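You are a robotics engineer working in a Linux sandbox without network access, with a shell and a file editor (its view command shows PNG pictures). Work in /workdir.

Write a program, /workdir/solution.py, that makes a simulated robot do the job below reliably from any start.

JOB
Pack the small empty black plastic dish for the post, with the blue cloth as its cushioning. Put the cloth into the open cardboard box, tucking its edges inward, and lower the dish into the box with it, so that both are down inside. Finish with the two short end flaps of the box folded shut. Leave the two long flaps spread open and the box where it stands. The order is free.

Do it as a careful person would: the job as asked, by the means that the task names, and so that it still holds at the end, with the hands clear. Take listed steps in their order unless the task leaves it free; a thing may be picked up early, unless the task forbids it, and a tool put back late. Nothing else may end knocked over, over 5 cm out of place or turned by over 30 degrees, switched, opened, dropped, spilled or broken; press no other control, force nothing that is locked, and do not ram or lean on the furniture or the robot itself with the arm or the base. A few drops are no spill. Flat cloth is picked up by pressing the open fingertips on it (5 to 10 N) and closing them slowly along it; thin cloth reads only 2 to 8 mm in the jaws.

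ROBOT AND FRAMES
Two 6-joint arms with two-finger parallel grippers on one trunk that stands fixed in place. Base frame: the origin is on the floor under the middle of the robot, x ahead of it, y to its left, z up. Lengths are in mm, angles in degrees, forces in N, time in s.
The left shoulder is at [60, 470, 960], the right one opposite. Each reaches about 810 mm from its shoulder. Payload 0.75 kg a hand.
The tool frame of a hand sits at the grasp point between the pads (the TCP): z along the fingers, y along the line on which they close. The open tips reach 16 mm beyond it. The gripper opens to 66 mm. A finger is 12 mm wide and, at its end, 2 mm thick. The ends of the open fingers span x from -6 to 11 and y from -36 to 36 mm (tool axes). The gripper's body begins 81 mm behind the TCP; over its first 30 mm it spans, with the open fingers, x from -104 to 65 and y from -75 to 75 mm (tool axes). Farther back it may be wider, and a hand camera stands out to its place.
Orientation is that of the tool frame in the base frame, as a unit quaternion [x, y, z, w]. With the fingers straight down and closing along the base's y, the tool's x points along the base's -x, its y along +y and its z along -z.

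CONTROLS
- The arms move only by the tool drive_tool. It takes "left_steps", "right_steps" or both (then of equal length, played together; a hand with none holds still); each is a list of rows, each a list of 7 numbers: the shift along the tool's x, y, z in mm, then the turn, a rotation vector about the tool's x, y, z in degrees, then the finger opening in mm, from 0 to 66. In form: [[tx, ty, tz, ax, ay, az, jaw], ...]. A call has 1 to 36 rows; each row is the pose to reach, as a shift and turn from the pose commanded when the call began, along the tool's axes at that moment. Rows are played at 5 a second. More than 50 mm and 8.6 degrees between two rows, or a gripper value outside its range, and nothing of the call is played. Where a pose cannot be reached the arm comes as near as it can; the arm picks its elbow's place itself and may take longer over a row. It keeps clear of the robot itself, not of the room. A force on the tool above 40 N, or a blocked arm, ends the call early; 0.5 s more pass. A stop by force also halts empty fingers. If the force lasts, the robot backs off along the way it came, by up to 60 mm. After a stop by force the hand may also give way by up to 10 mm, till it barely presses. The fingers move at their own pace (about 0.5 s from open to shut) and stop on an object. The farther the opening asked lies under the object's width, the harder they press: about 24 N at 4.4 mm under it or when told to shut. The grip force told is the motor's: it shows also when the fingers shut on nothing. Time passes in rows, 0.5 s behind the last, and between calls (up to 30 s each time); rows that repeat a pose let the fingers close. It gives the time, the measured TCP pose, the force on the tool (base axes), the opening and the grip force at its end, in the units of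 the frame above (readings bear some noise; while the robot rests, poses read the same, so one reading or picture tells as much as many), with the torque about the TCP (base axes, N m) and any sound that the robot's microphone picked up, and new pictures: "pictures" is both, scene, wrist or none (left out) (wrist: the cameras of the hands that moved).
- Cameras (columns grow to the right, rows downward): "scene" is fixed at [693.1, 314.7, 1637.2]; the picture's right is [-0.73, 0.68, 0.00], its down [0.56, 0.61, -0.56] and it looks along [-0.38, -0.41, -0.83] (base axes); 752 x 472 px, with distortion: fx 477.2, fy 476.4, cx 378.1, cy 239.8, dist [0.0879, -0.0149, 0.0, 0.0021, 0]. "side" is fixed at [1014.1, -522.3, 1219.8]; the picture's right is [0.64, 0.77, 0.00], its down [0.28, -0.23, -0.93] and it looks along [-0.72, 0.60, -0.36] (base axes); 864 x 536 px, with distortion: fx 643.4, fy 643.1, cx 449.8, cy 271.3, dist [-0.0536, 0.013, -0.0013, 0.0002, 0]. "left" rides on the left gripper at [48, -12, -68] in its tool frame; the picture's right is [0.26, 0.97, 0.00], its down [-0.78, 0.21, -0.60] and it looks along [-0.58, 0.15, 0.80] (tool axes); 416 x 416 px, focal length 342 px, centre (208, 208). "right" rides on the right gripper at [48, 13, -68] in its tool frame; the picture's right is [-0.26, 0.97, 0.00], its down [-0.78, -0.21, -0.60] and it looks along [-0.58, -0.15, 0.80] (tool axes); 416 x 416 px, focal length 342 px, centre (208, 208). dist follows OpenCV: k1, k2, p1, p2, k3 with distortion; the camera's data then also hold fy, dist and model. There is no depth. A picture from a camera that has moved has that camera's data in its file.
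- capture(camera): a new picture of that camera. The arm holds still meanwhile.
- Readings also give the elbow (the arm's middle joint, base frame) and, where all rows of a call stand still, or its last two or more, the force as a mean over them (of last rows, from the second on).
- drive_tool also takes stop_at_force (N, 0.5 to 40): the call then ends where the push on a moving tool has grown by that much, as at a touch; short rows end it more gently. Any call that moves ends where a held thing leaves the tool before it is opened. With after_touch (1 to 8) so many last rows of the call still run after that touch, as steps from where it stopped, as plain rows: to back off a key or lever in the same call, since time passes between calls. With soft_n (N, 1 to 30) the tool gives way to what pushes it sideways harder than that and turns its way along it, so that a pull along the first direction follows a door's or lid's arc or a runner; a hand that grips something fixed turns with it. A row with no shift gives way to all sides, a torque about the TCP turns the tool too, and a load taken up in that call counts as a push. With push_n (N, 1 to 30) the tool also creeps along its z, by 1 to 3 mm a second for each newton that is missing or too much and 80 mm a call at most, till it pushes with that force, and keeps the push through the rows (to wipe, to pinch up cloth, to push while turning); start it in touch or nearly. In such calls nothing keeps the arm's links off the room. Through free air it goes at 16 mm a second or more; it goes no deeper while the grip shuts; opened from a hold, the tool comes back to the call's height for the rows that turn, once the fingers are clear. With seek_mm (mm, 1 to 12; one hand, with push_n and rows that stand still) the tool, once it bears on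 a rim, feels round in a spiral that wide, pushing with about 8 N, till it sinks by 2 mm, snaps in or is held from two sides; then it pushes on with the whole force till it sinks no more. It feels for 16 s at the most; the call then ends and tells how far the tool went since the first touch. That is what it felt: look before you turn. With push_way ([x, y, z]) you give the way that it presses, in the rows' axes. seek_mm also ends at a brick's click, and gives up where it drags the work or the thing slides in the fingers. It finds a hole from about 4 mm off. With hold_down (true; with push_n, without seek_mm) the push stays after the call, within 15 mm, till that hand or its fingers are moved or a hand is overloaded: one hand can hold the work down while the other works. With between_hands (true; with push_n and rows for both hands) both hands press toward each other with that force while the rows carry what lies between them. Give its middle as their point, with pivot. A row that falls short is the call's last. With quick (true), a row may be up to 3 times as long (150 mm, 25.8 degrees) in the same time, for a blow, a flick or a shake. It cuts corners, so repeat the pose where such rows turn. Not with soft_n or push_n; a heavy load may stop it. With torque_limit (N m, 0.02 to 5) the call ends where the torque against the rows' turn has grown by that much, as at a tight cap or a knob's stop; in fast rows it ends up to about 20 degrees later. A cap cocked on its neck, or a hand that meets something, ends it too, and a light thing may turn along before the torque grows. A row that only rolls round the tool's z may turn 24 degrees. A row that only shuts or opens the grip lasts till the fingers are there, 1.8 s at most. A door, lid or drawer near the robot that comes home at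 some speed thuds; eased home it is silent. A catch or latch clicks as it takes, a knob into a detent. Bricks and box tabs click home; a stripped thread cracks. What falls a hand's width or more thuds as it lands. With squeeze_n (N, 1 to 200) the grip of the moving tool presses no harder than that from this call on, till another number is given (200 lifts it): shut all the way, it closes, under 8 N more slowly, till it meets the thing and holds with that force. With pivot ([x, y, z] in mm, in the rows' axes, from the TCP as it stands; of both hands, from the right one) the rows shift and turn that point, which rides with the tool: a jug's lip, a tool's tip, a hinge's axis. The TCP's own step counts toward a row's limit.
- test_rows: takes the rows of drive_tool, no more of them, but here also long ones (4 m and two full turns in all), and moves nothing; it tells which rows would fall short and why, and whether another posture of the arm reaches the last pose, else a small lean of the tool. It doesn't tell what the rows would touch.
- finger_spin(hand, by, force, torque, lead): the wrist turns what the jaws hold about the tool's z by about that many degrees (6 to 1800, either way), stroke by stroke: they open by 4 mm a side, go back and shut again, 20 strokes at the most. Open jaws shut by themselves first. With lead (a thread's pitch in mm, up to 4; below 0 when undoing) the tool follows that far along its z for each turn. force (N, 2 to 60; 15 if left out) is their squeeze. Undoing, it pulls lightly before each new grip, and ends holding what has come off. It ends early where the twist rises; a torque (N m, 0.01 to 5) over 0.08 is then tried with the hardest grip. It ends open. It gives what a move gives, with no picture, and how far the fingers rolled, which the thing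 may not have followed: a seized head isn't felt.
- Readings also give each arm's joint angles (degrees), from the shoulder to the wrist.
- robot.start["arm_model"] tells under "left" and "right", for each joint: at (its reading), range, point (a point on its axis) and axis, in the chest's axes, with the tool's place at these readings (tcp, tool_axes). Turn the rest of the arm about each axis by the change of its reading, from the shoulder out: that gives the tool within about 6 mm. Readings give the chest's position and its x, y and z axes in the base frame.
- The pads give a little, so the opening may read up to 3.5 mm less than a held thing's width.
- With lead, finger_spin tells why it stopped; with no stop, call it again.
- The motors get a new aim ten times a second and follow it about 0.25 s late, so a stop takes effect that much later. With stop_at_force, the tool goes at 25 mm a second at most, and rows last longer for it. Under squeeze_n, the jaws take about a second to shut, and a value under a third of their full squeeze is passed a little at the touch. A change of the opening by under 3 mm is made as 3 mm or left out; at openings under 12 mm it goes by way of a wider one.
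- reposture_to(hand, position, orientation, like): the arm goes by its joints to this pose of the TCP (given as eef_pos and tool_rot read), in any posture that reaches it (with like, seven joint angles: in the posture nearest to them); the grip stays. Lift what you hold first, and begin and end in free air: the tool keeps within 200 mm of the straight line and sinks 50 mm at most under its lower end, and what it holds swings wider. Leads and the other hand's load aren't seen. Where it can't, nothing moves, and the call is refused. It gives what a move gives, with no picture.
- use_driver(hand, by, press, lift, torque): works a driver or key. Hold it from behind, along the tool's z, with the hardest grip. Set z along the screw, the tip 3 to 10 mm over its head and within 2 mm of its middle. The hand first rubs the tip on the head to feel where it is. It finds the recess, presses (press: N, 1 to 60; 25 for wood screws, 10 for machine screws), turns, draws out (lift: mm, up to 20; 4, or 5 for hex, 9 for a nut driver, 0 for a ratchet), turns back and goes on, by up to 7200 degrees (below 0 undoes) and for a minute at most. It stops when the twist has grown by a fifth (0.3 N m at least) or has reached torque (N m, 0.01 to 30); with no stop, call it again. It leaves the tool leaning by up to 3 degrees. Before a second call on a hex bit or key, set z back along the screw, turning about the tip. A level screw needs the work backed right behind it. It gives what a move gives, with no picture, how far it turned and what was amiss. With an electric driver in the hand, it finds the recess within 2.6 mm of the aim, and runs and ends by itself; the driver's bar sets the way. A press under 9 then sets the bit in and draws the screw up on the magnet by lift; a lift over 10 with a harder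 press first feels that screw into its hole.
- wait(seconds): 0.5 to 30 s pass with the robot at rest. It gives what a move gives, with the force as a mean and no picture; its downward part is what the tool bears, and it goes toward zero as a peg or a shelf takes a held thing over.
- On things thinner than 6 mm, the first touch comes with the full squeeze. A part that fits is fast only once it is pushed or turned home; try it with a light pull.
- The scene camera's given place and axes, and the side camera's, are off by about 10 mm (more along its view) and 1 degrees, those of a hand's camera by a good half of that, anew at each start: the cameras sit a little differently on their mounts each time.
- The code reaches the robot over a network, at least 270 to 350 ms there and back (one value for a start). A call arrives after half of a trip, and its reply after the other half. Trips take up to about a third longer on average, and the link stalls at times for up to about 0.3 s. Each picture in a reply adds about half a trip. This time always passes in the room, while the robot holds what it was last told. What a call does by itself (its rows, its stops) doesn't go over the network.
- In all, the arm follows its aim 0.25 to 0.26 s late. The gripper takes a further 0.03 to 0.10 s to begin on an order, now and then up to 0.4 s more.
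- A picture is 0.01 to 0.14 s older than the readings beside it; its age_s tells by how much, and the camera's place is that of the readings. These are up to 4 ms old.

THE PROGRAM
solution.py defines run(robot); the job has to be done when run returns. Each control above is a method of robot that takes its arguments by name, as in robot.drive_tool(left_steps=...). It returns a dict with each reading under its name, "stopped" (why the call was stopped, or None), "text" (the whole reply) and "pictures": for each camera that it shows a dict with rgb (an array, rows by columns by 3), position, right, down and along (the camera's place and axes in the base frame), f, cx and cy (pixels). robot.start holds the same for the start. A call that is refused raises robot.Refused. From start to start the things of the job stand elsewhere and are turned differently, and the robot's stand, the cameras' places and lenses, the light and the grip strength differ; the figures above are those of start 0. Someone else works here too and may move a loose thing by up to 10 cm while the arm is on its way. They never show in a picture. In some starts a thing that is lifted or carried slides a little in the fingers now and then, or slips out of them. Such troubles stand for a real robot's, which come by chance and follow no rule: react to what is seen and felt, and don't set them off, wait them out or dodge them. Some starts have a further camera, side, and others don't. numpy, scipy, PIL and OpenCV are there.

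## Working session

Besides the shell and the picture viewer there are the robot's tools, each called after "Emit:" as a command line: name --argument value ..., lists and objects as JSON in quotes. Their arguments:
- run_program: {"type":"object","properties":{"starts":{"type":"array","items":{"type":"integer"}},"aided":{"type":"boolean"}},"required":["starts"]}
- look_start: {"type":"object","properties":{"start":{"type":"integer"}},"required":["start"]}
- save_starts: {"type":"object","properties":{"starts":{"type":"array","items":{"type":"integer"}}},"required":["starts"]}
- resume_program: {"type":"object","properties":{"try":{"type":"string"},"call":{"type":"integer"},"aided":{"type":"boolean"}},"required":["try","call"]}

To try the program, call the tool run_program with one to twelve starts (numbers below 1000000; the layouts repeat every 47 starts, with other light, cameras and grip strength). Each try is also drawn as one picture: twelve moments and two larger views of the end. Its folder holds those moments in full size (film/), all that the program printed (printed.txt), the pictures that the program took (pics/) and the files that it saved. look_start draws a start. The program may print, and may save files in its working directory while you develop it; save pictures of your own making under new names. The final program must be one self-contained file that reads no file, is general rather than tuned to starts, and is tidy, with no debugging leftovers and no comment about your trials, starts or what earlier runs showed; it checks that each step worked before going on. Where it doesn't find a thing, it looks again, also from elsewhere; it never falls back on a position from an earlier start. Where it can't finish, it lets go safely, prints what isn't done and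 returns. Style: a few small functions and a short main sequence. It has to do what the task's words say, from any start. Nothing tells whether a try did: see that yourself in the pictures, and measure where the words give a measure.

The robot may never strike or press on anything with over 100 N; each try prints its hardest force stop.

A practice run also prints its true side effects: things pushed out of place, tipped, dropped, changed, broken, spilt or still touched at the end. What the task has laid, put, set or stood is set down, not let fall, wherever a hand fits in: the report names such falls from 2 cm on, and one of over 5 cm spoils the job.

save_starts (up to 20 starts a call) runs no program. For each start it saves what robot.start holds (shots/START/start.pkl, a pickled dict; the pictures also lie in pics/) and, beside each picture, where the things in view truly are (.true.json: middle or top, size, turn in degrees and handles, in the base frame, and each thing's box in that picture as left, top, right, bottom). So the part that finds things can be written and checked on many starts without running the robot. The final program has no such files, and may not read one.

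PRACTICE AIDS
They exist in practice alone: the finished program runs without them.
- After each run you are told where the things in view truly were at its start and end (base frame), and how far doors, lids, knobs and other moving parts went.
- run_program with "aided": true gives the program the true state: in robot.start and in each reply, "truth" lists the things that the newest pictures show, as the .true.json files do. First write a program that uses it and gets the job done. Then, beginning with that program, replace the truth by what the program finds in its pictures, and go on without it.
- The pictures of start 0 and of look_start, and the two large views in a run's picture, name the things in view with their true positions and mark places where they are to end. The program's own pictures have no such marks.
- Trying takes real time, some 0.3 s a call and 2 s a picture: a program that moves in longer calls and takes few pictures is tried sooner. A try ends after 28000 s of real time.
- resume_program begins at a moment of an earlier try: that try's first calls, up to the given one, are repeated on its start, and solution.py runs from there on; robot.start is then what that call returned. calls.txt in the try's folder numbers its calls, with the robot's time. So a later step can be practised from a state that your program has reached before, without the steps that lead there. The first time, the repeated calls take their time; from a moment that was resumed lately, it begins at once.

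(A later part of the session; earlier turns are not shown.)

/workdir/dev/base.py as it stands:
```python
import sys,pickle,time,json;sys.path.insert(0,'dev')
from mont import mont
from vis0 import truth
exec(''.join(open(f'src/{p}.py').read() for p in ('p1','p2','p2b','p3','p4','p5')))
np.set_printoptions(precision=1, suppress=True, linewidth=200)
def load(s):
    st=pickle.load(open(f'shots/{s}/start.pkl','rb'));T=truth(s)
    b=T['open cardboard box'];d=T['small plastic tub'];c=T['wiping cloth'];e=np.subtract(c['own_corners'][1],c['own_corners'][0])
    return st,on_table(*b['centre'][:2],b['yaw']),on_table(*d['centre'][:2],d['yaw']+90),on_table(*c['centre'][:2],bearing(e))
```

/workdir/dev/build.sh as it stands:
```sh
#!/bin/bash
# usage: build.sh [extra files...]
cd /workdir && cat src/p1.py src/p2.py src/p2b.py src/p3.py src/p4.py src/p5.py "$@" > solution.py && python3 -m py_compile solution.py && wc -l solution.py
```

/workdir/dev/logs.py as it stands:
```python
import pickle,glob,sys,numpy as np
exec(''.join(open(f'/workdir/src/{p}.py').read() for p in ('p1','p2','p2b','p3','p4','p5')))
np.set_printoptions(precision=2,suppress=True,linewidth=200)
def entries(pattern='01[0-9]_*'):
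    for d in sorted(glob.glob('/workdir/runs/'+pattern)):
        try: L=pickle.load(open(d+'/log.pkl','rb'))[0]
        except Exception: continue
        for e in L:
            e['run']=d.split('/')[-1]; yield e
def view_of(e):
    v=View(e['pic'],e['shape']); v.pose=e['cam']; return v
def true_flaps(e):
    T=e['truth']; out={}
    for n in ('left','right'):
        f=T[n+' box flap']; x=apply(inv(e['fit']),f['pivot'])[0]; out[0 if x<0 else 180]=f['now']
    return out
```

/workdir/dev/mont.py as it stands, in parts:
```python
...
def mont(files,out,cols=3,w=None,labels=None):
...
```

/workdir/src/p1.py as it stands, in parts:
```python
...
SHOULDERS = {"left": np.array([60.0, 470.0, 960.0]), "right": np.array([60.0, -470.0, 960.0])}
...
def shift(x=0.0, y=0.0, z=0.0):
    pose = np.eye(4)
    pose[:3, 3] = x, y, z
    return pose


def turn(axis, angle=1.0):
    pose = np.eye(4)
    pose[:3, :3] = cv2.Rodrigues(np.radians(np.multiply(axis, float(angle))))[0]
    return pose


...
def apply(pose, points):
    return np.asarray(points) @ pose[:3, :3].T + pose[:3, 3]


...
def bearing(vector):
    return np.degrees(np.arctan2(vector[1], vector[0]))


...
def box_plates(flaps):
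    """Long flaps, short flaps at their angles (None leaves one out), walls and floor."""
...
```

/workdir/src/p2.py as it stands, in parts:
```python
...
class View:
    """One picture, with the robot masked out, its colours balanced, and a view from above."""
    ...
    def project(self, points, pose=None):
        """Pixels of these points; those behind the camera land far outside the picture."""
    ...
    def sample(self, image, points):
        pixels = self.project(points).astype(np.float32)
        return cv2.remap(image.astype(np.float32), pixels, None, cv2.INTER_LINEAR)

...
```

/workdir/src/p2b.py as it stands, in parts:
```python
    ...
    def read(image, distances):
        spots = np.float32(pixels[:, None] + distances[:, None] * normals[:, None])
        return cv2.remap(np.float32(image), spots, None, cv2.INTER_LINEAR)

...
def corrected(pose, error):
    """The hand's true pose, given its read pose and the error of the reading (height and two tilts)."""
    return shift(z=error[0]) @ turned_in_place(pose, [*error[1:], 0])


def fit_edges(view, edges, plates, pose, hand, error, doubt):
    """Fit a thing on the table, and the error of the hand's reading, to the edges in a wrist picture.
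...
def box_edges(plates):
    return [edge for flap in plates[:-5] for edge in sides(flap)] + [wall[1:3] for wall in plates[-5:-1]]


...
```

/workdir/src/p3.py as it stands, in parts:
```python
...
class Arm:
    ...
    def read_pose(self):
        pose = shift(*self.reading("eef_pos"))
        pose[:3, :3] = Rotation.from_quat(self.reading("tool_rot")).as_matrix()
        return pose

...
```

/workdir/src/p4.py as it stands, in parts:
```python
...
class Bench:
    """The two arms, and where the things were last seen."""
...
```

View /workdir/dev/m.png

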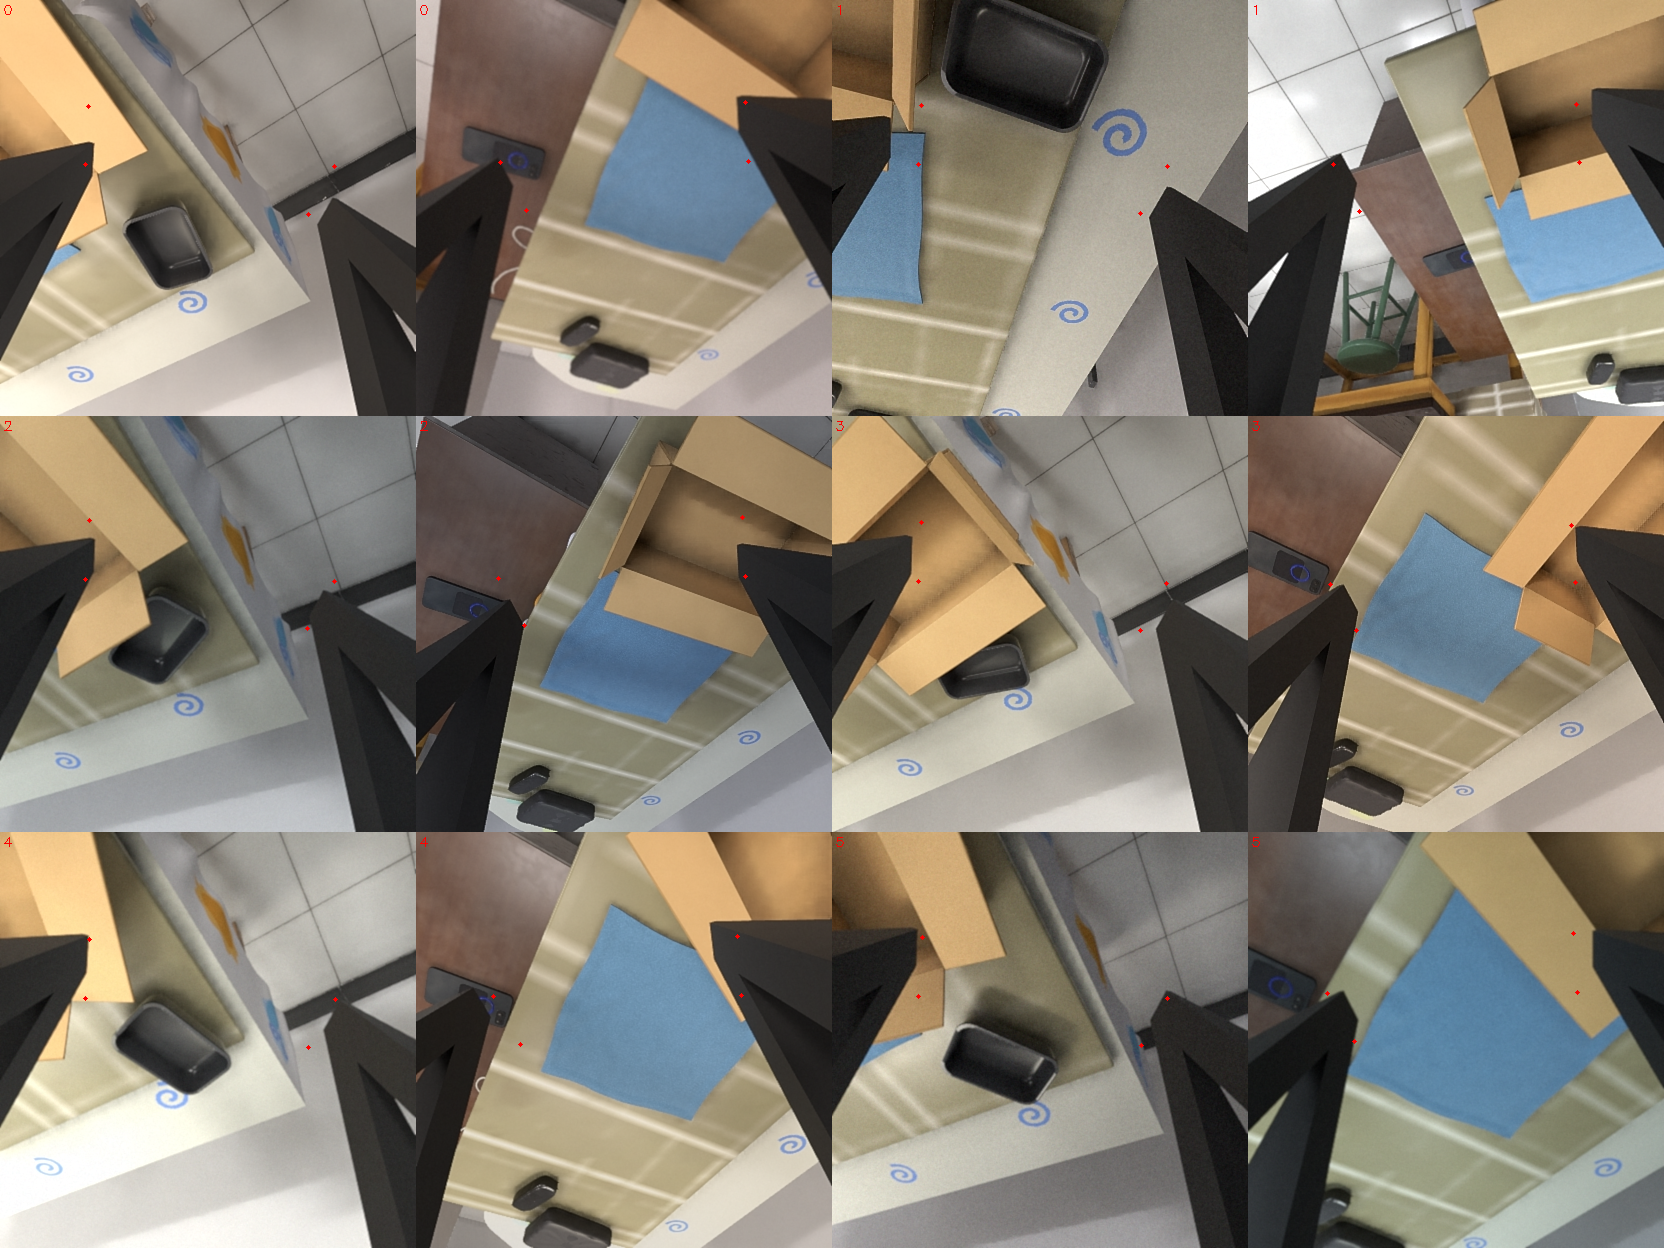

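```bash
cd /workdir; dev/build.sh; cp -r src src_bak_023; cat > dev/t31.py <<'EOF'
exec(open('dev/base.py').read())
from scipy.optimize import minimize
V=[]
for s in range(60):
    st,B,D,C=load(s)
    b=Bench(type('R',(),dict(start=st)))
    for arm in b.arms:
        v=View(st['pictures'][arm.side],[np.zeros((3,3))]); v.pose=inv(arm.read_pose())@v.pose; v.rgb=st['pictures'][arm.side]['rgb']; V.append(v)
def outline(p,d):
    xa,xb,xr,yr,xl,ya=p
    A,A2,B,B2=np.array([(xa,ya,16),(xr,yr,-9),(xb,33,16),(xl,33,-9)])
    A1=np.array([xa,33,16.])
    pts=np.r_[np.linspace(A,A2,14)+d*X, np.linspace(A1,B,8)[1:-1]+d*np.array([0,-.7,.7]), np.linspace(B,B2,14)+d*np.array([-.7,-.7,0])]
    return np.r_[pts,pts*(1,-1,1)]
def score(v,p,T,d=0.7):
    o,i=(v.sample(v.light,outline(p,k)[None]-T[:,None]) for k in (d,-d))
    return np.clip(o-i,-0.2,0.6).mean(axis=1)
p=np.array([6,-3,13,42,-9,35.])
G=np.array(list(product(np.arange(-12,12.1,1),repeat=3))); F=np.array(list(product(np.arange(-1,1.1,.25),repeat=3)))
for it in range(4):
    T=[]
    for v in V:
        t=G[score(v,p,G,1.0).argmax()]; T.append(t+F[score(v,p,t+F,.5).argmax()])
    T=np.array(T); print(it,p.round(2),T.mean(0),T.std(0),np.abs(T).max(0))
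    m=np.median(T,axis=0)[0]; T[:,0]-=m; p=p-m*np.array([1,1,1,0,1,0])
    r=minimize(lambda q:-np.mean([score(v,q,t[None],.5)[0] for v,t in zip(V,T)]),p,method='Powell',options=dict(xtol=.05,ftol=1e-3,maxiter=3)); p=r.x; print(r.fun,flush=True)
S=np.array([score(v,p,t[None],.5)[0] for v,t in zip(V,T)]); print(np.sort(S).round(2).tolist()[:20]); print(p.round(2).tolist())
print('left',T[::2].mean(0),'right',T[1::2].mean(0))
ims=[]
for k in list(np.argsort(S)[:6])+list(range(6)):
    v=V[k]; im=v.rgb[...,::-1].copy()
    for u in v.project(outline(p,0)-T[k]): cv2.circle(im,tuple(np.int32(u+.5)),1,(0,0,255),-1)
    ims.append(im)
mont(ims,'dev/m.png',4,None,[str(i) for i in range(12)])
EOF
time python3 dev/t31.py
```

```text
991 solution.py
0 [ 6. -3. 13. 42. -9. 35.] [-2.3  0.2 -1.2] [4.6 3.8 5.4] [13.  11.5 13. ]
-0.4692327
1 [ 8.8 -0.9 15.4 42.  -5.3 35.1] [ 0.4  0.2 -1.3] [4.6 3.8 5.3] [13.  11.5 13. ]
-0.4748431
2 [ 8.8 -0.9 15.3 42.  -5.2 35.1] [ 0.4  0.2 -1.4] [4.6 3.8 5.3] [12.5 11.5 13. ]
-0.47511292
3 [ 8.8 -0.9 15.3 42.  -5.2 35.1] [ 0.4  0.2 -1.4] [4.6 3.8 5.3] [12.5 11.5 13. ]
-0.47517523
[0.3199999928474426, 0.3400000035762787, 0.36000001430511475, 0.3700000047683716, 0.3700000047683716, 0.3799999952316284, 0.3799999952316284, 0.3799999952316284, 0.38999998569488525, 0.4000000059604645, 0.4000000059604645, 0.4000000059604645, 0.4099999964237213, 0.4099999964237213, 0.41999998688697815, 0.41999998688697815, 0.41999998688697815, 0.41999998688697815, 0.41999998688697815, 0.4300000071525574]
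[8.77, -0.94, 15.25, 42.04, -5.18, 35.06]
left [ 0.2  0.8 -1.4] right [ 0.6 -0.3 -1.4]
real	1m38.033s
user	1m30.637s
sys	0m10.118s
```

View /workdir/dev/m.png

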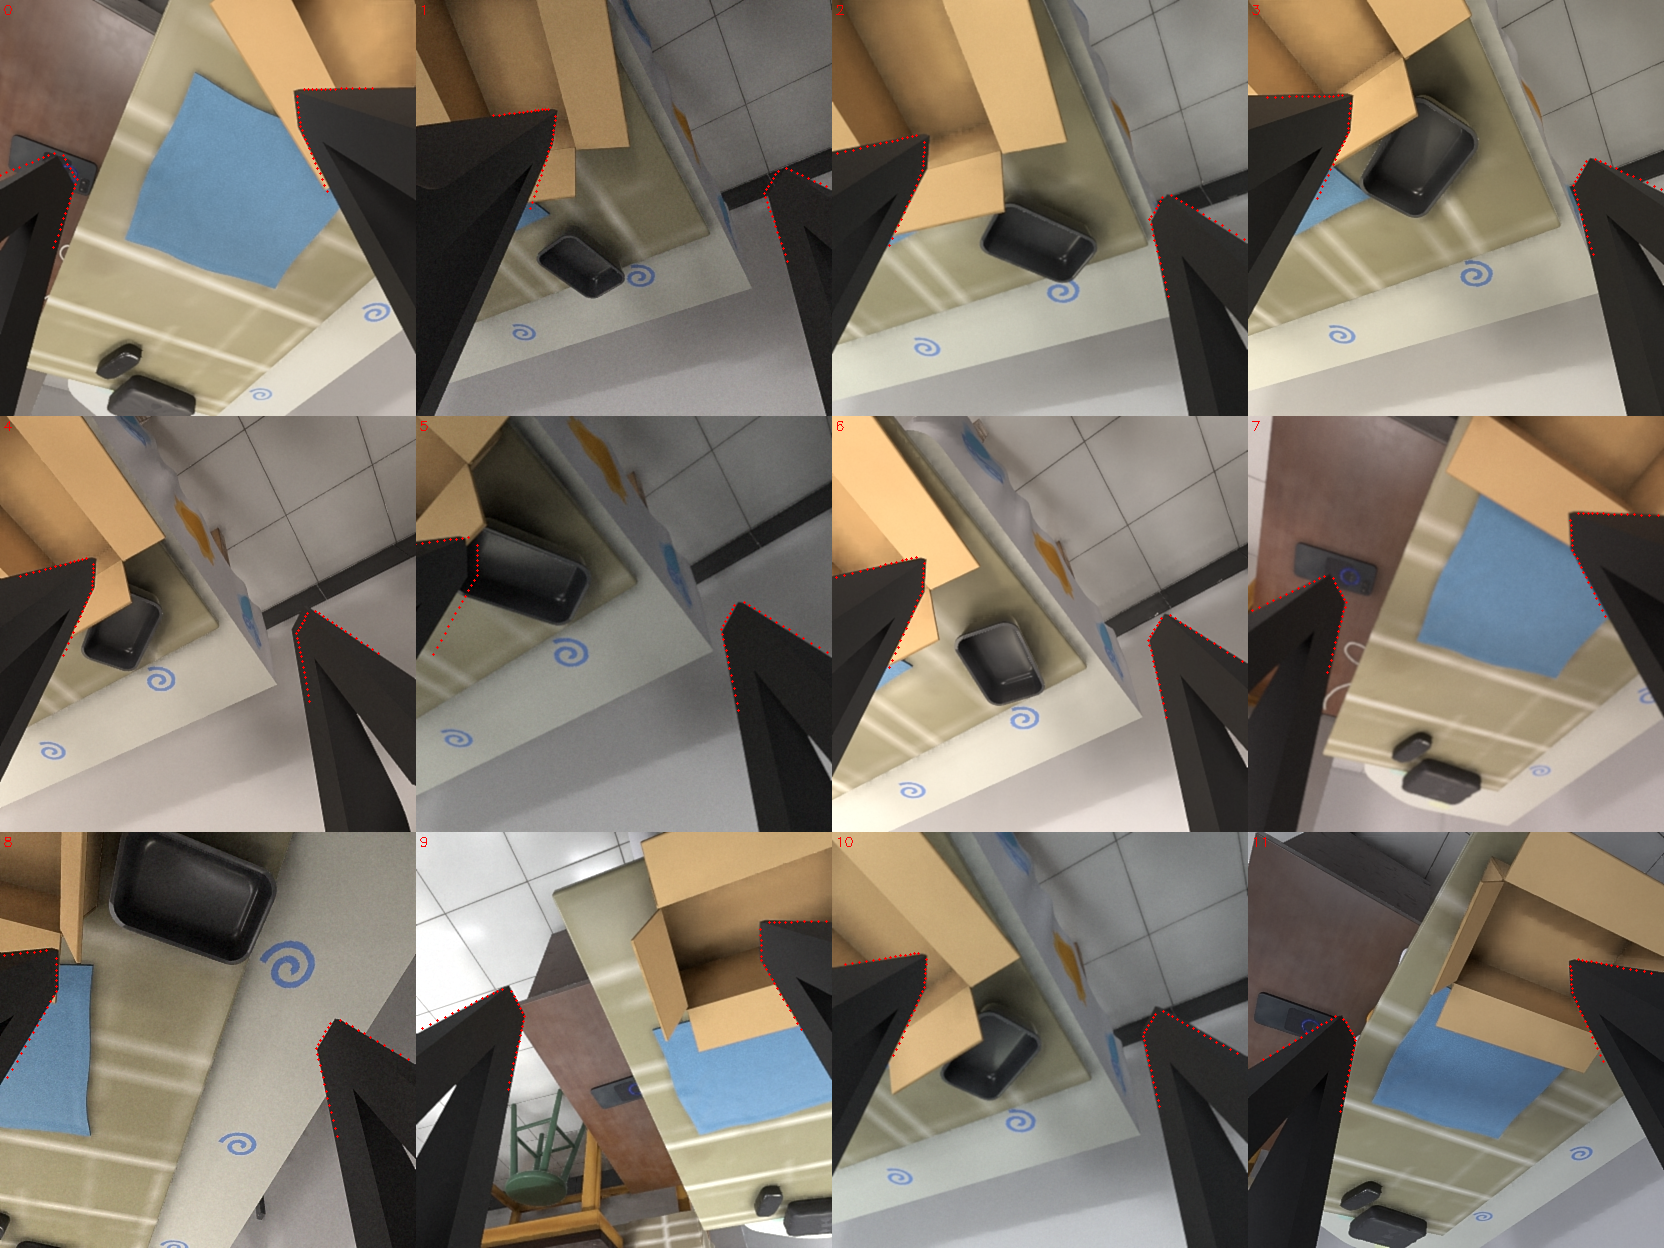

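```bash
cd /workdir/dev; cat > t32.py <<'EOF'
from logs import *
import itertools,time
G=np.array(list(product(np.arange(-18,18.1,1.25),repeat=3)))
def outline(d):
    A,A1,A2,B,B2=np.array([(8.5,35,16),(8.5,33,16),(15,42,-9),(-1.2,33,16),(-5.5,33,-9)])
    pts=np.r_[np.linspace(A,A2,10)+d*X, np.linspace(A1,B,6)[1:-1]+d*np.array([0,-.7,.7]), np.linspace(B,B2,10)+d*np.array([-.7,-.7,0])]
    return np.r_[pts,pts*(1,-1,1)]
def score(v,hand):
    o,i=(v.sample(v.light,apply(hand,outline(k)[None]-G[:,None])) for k in (.8,-.8))
    return np.clip(o-i,-0.2,0.6).mean(axis=1)
R=[]
for run,es in itertools.groupby(entries('02[1-3]_*'),lambda e:e['run']):
    es=list(es)
    for side in ('left','right'):
        E=[e for e in es if e['tag'].endswith(side) and e['box']]
        if not E: continue
        t0=time.time(); S=[score(View(e['pic'],e['shape']),e['hand']) for e in E[:3]]; dt=(time.time()-t0)/len(S)
        t=G[sum(S).argmax()]; e=E[0]; out=[]
        B=e['truth']['open cardboard box']['centre']
        fl={k:(90 if a>35 else -30) for k,a in true_flaps(e).items()}; pl=box_plates(fl)
        for tt in (0*t,t):
            er=np.zeros(3); p=e['fit']
            for k in range(3):
                v=View(e['pic'],e['shape']); v.pose=corrected(e['hand'],er)@shift(*tt)@inv(e['hand'])@v.pose
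                p,er,sh=fit_edges(v,box_edges(pl),pl,p,e['hand'],er,(10,3,3))
            rad=turn(Z,-bearing(p[:3,3]-SHOULDERS[side]))
            out+=[*apply(rad,p[:3,3]-B)[:2],er[0],*apply(rad,[er[1],er[2],0])[:2],sh]
        R.append(out); print(run,side,t,'spread',np.ptp([G[s.argmax()] for s in S],axis=0).max(),np.round(out[:5],0),np.round(out[6:11],0),'%.2f %.2f'%(out[5],out[11]),flush=True)
R=np.array(R); print(dt); print(R.mean(0)); print(R.std(0))
pickle.dump(R,open('t32.pkl','wb'))
EOF
time python3 t32.py
```

```text
021_start51 left [  4.5    3.25 -10.5 ] spread 0.0 [ 4.  4.  9.  1. -1.] [-1.  6. -1.  1. -1.] 0.97 0.97
021_start51 right [ 7.    0.75 -4.25] spread 1.25 [7. 3. 3. 2. 1.] [ 1.  4. -1.  2.  1.] 0.98 0.98
021_start53 left [ 8.25  2.   -9.25] spread 0.0 [11. -6. 10. -0.  1.] [ 2. -4.  1. -0.  1.] 0.97 0.97
021_start53 right [-6.75 -6.75  0.75] spread 3.75 [-4. 15.  0.  3.  1.] [2. 8. 2. 3. 1.] 0.96 0.96
021_start60 left [-8.   4.5 12. ] spread 1.25 [ -9.  -6. -14.  -1.  -1.] [ 0. -1. -3. -1. -1.] 0.96 0.96
021_start60 right [ 4.5  -6.75  5.75] spread 1.25 [-4.  7. -7. -3.  2.] [-9. -1. -1. -3.  2.] 0.97 0.97
021_start62 left [  4.5   4.5 -13. ] spread 0.0 [  9. -12.  12.  -2.   1.] [ 2. -8.  0. -2.  1.] 0.97 0.97
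021_start62 right [-4.25  0.75  3.25] spread 3.75 [-5. -3. -4.  1. -1.] [-1. -2. -1.  1. -1.] 0.98 0.98
021_start65 left [-3.    0.75  5.75] spread 1.25 [-7.  4. -5. -1. -3.] [-3.  4.  0. -1. -3.] 0.98 0.98
021_start65 right [-0.5  -3.    0.75] spread 1.25 [-1.  8.  1. -1.  1.] [-1.  5.  1. -1.  0.] 0.97 0.97
021_start68 right [-0.5  -0.5  -1.75] spread 1.25 [-8. -8.  5. -2. -1.] [-8. -9.  3. -2. -1.] 0.97 0.96
021_start73 left [ 4.5  -0.5  -4.25] spread 0.0 [ 4. 11.  4.  1.  1.] [-1. 10.  0.  1.  1.] 0.97 0.97
021_start73 right [ 3.25 -3.   -4.25] spread 0.0 [ 2.  2.  4. -1. -1.] [-2. -1. -1. -1. -1.] 0.96 0.96
021_start75 right [-9.25  4.5   8.25] spread 1.25 [-23.  -5.  10.   7.   6.] [-0. -4.  5.  6.  2.] 0.77 0.91
021_start78 left [ 2.    3.25 -9.25] spread 0.0 [ 1.  6. 11. -1. -2.] [-2.  9.  2. -2. -2.] 0.96 0.96
021_start78 right [0.75 5.75 5.75] spread 7.5 [ -4. -11.  -7.  -0.  -1.] [-4. -6. -1. -0. -1.] 0.98 0.98
021_start81 left [-11.75  -0.5   10.75] spread 0.0 [-12.  -1.  -9.  -1.  -1.] [ 0. -2.  1. -1. -1.] 0.96 0.96
021_start81 right [-9.25 -0.5   4.5 ] spread 0.0 [-9.  2. -5.  2.  0.] [ 0.  1. -0.  2.  0.] 0.98 0.97
021_start84 left [2.   2.   0.75] spread 7.5 [-6.  8. -5.  5. -3.] [-8. 10. -4.  5. -3.] 0.97 0.98
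021_start84 right [3.25 0.75 7.  ] spread 1.25 [ 4.  1. -6.  0.  1.] [1. 2. 1. 0. 1.] 0.95 0.95
021_start87 left [ 2.    4.5  -4.25] spread 1.25 [ 2. -6.  2.  4.  1.] [-1. -2. -3.  4.  1.] 0.97 0.97
021_start87 right [-6.75  0.75  2.  ] spread 1.25 [ -9. -13.   2.   5.  -2.] [ -2. -12.   3.   5.  -2.] 0.92 0.93
022_start107 left [2.   2.   0.75] spread 5.0 [ 2. -4. -6. -1. -2.] [ 0. -2. -5. -1. -2.] 0.94 0.95
022_start107 right [-6.75  2.   12.  ] spread 1.25 [-11.  -3. -13.  -3.   0.] [-4. -2. -1. -3.  0.] 0.93 0.93
022_start112 left [ 3.25  0.75 -4.25] spread 0.0 [ 0.  6.  5. -0. -3.] [-3.  7.  1. -0. -3.] 0.98 0.98
022_start112 right [ 5.75 -0.5  -4.25] spread 1.25 [ 3.  6.  8. -0.  2.] [-2.  5.  4. -0.  2.] 0.97 0.97
022_start114 left [ 0.75 -0.5   2.  ] spread 0.0 [-4. 14. -4.  0. -1.] [-5. 13. -2.  0. -1.] 0.96 0.97
022_start114 right [-9.25 -1.75  2.  ] spread 1.25 [-13.  10.  -2.  -3.  -0.] [-4.  8. -0. -3. -0.] 0.96 0.96
022_start116 left [ 7.    7.   -6.75] spread 0.0 [ 9. -9.  4.  3.  2.] [ 2. -2. -3.  3.  2.] 0.97 0.97
022_start116 right [ 2.  2. -3.] spread 2.5 [-5. -7.  1. -3. -1.] [-7. -5. -2. -3. -1.] 0.97 0.97
022_start117 left [-1.75 -0.5   3.25] spread 0.0 [-11.  19.  -2.   2.  -3.] [-9. 18.  1.  2. -3.] 0.93 0.93
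022_start117 right [  7.    4.5 -15.5] spread 1.25 [  4. -12.  18.   0.  -1.] [-4. -8.  2.  0. -1.] 0.96 0.96
022_start119 left [-8.    5.75 -3.  ] spread 0.0 [-10. -10.  -0.   2.   1.] [-2. -5. -3.  2.  1.] 0.96 0.97
022_start119 right [-11.75  -3.    12.  ] spread 1.25 [-16.  -1.  -8.   2.  -2.] [-4. -4.  3.  2. -2.] 0.95 0.96
022_start121 left [-3.   -1.75 10.75] spread 0.0 [ -4.   1. -10.  -1.  -0.] [ 0. -1.  1. -1. -0.] 0.99 0.98
022_start121 right [-1.75 -0.5  -3.  ] spread 0.0 [ -6. -10.   4.   2.  -3.] [ -4. -10.   0.   2.  -3.] 0.98 0.98
022_start122 left [  8.25   0.75 -10.5 ] spread 0.0 [ 6. 11. 12.  0. -1.] [-4. 12.  3.  0. -1.] 0.95 0.95
022_start122 right [ 2. -3. -3.] spread 1.25 [-16.  -3.  23.   3.   7.] [-15.   7.  15.   5.   6.] 0.42 0.53
022_start123 left [-0.5 -0.5  4.5] spread 0.0 [-3.  6. -5.  2. -2.] [-2.  6. -1.  2. -2.] 0.97 0.97
022_start123 right [ 7.   -6.75 -3.  ] spread 0.0 [5. 8. 2. 1. 1.] [-2.  1. -1.  1.  1.] 0.95 0.95
022_start125 left [-1.75 -1.75  0.75] spread 1.25 [-4.  9. -0. -2. -2.] [-3.  7.  0. -2. -2.] 0.96 0.96
022_start125 right [-0.5 -0.5 -0.5] spread 0.0 [-5. -7.  1. -1. -1.] [-5. -7.  0. -1. -1.] 0.96 0.96
022_start127 left [-8.   -4.25  4.5 ] spread 0.0 [-6.  5. -2. -3. -1.] [ 2.  0.  2. -3. -2.] 0.97 0.97
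022_start127 right [ 2.   -3.   -9.25] spread 1.25 [-1.  0. 10. -1. -0.] [-3. -2.  1. -1. -0.] 0.97 0.97
022_start87 left [ 2.    4.5  -1.75] spread 0.0 [ 2. -4.  1.  5.  1.] [-0.  0. -1.  4.  1.] 0.98 0.98
022_start87 right [-6.75  0.75  2.  ] spread 0.0 [ -9. -13.   2.   5.  -2.] [ -2. -12.   4.   5.  -2.] 0.92 0.93
023_start117 left [-1.75 -0.5   3.25] spread 0.0 [-12.  18.  -2.   2.  -3.] [-9. 18.  1.  2. -3.] 0.94 0.94
023_start117 right [  7.     4.5  -14.25] spread 1.25 [  3. -12.  18.   0.  -0.] [-4. -7.  4.  0. -0.] 0.95 0.95
023_start119 left [-8.    5.75 -1.75] spread 1.25 [ -9. -11.  -0.   2.   1.] [-1. -5. -2.  2.  1.] 0.97 0.97
023_start119 right [-11.75  -3.    12.  ] spread 1.25 [-16.  -0.  -8.   2.  -2.] [-4. -3.  3.  2. -2.] 0.95 0.95
023_start121 left [-4.25 -1.75 10.75] spread 0.0 [ -4.   1. -10.  -1.  -0.] [ 1. -1.  0. -1. -0.] 0.99 0.99
023_start121 right [-1.75 -0.5  -3.  ] spread 0.0 [ -6. -10.   3.   2.  -3.] [ -4. -10.   0.   2.  -3.] 0.98 0.97
023_start123 left [-0.5 -0.5  4.5] spread 1.25 [-3.  5. -5.  2. -2.] [-3.  5. -1.  2. -2.] 0.97 0.96
023_start123 right [ 7.   -6.75 -3.  ] spread 0.0 [6. 8. 2. 1. 0.] [-2.  1. -1.  1.  0.] 0.96 0.96
023_start128 left [-0.5  -0.5   0.75] spread 0.0 [ 0. -1.  1. -1. -1.] [ 1. -1.  1. -1. -1.] 0.97 0.97
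023_start128 right [ 0.75 -4.25 -1.75] spread 1.25 [-0.  4.  2.  2.  1.] [-1. -1.  0.  2.  1.] 0.88 0.88
023_start129 right [ 2.   -0.5  -1.75] spread 1.25 [ 2. -1.  2.  2.  0.] [-0. -2.  1.  2.  0.] 0.97 0.97
023_start131 left [-3.  -0.5  7. ] spread 1.25 [-12.  11. -11.   5.  -3.] [-9. 11. -4.  5. -3.] 0.96 0.97
023_start131 right [ 0.75 -8.   -0.5 ] spread 1.25 [ 2.  9.  2. -0.  1.] [ 1.  1.  1. -0.  1.] 0.92 0.92
023_start134 left [7.  9.5 2. ] spread 0.0 [  5. -10.  -6.   4.   1.] [-2. -1. -3.  4.  1.] 0.97 0.97
023_start134 right [  7.     3.25 -18.  ] spread 5.0 [ 23. -12.   0.   5.  -6.] [ 4. -6. -0.  7. -3.] 0.51 0.85
023_start135 left [ 5.75  3.25 -4.25] spread 1.25 [ 3.  6.  3.  2. -2.] [-3.  8. -1.  2. -2.] 0.97 0.97
023_start136 left [-4.25  3.25  4.5 ] spread 1.25 [-8. -5. -6.  1. -2.] [-3. -1. -2.  1. -2.] 0.98 0.98
023_start136 right [ 5.75  0.75 -5.5 ] spread 2.5 [ 6. -1.  7.  2.  1.] [ 0. -0.  1.  2.  1.] 0.95 0.95
023_start138 left [ 0.75  4.5  -1.75] spread 0.0 [  4. -15.  -2.   2.   3.] [  4. -11.  -5.   2.   3.] 0.97 0.97
023_start138 right [-1.75  2.    8.25] spread 1.25 [ -5.   6. -11.  -3.   2.] [-3.  8. -2. -3.  2.] 0.98 0.98
023_start139 left [-1.75  0.75 -5.5 ] spread 0.0 [ 1. -1.  8. -2.  1.] [ 3. -0.  2. -2.  1.] 0.98 0.98
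0.20995203653971353
[-2.55 -0.03  0.52  0.85 -0.34  0.95 -2.21  0.55  0.25  0.89 -0.37  0.95]
[7.61 8.29 7.4  2.3  2.03 0.09 3.46 6.8  2.81 2.37 1.74 0.06]
real	1m0.971s
user	0m56.691s
sys	0m5.086s
```

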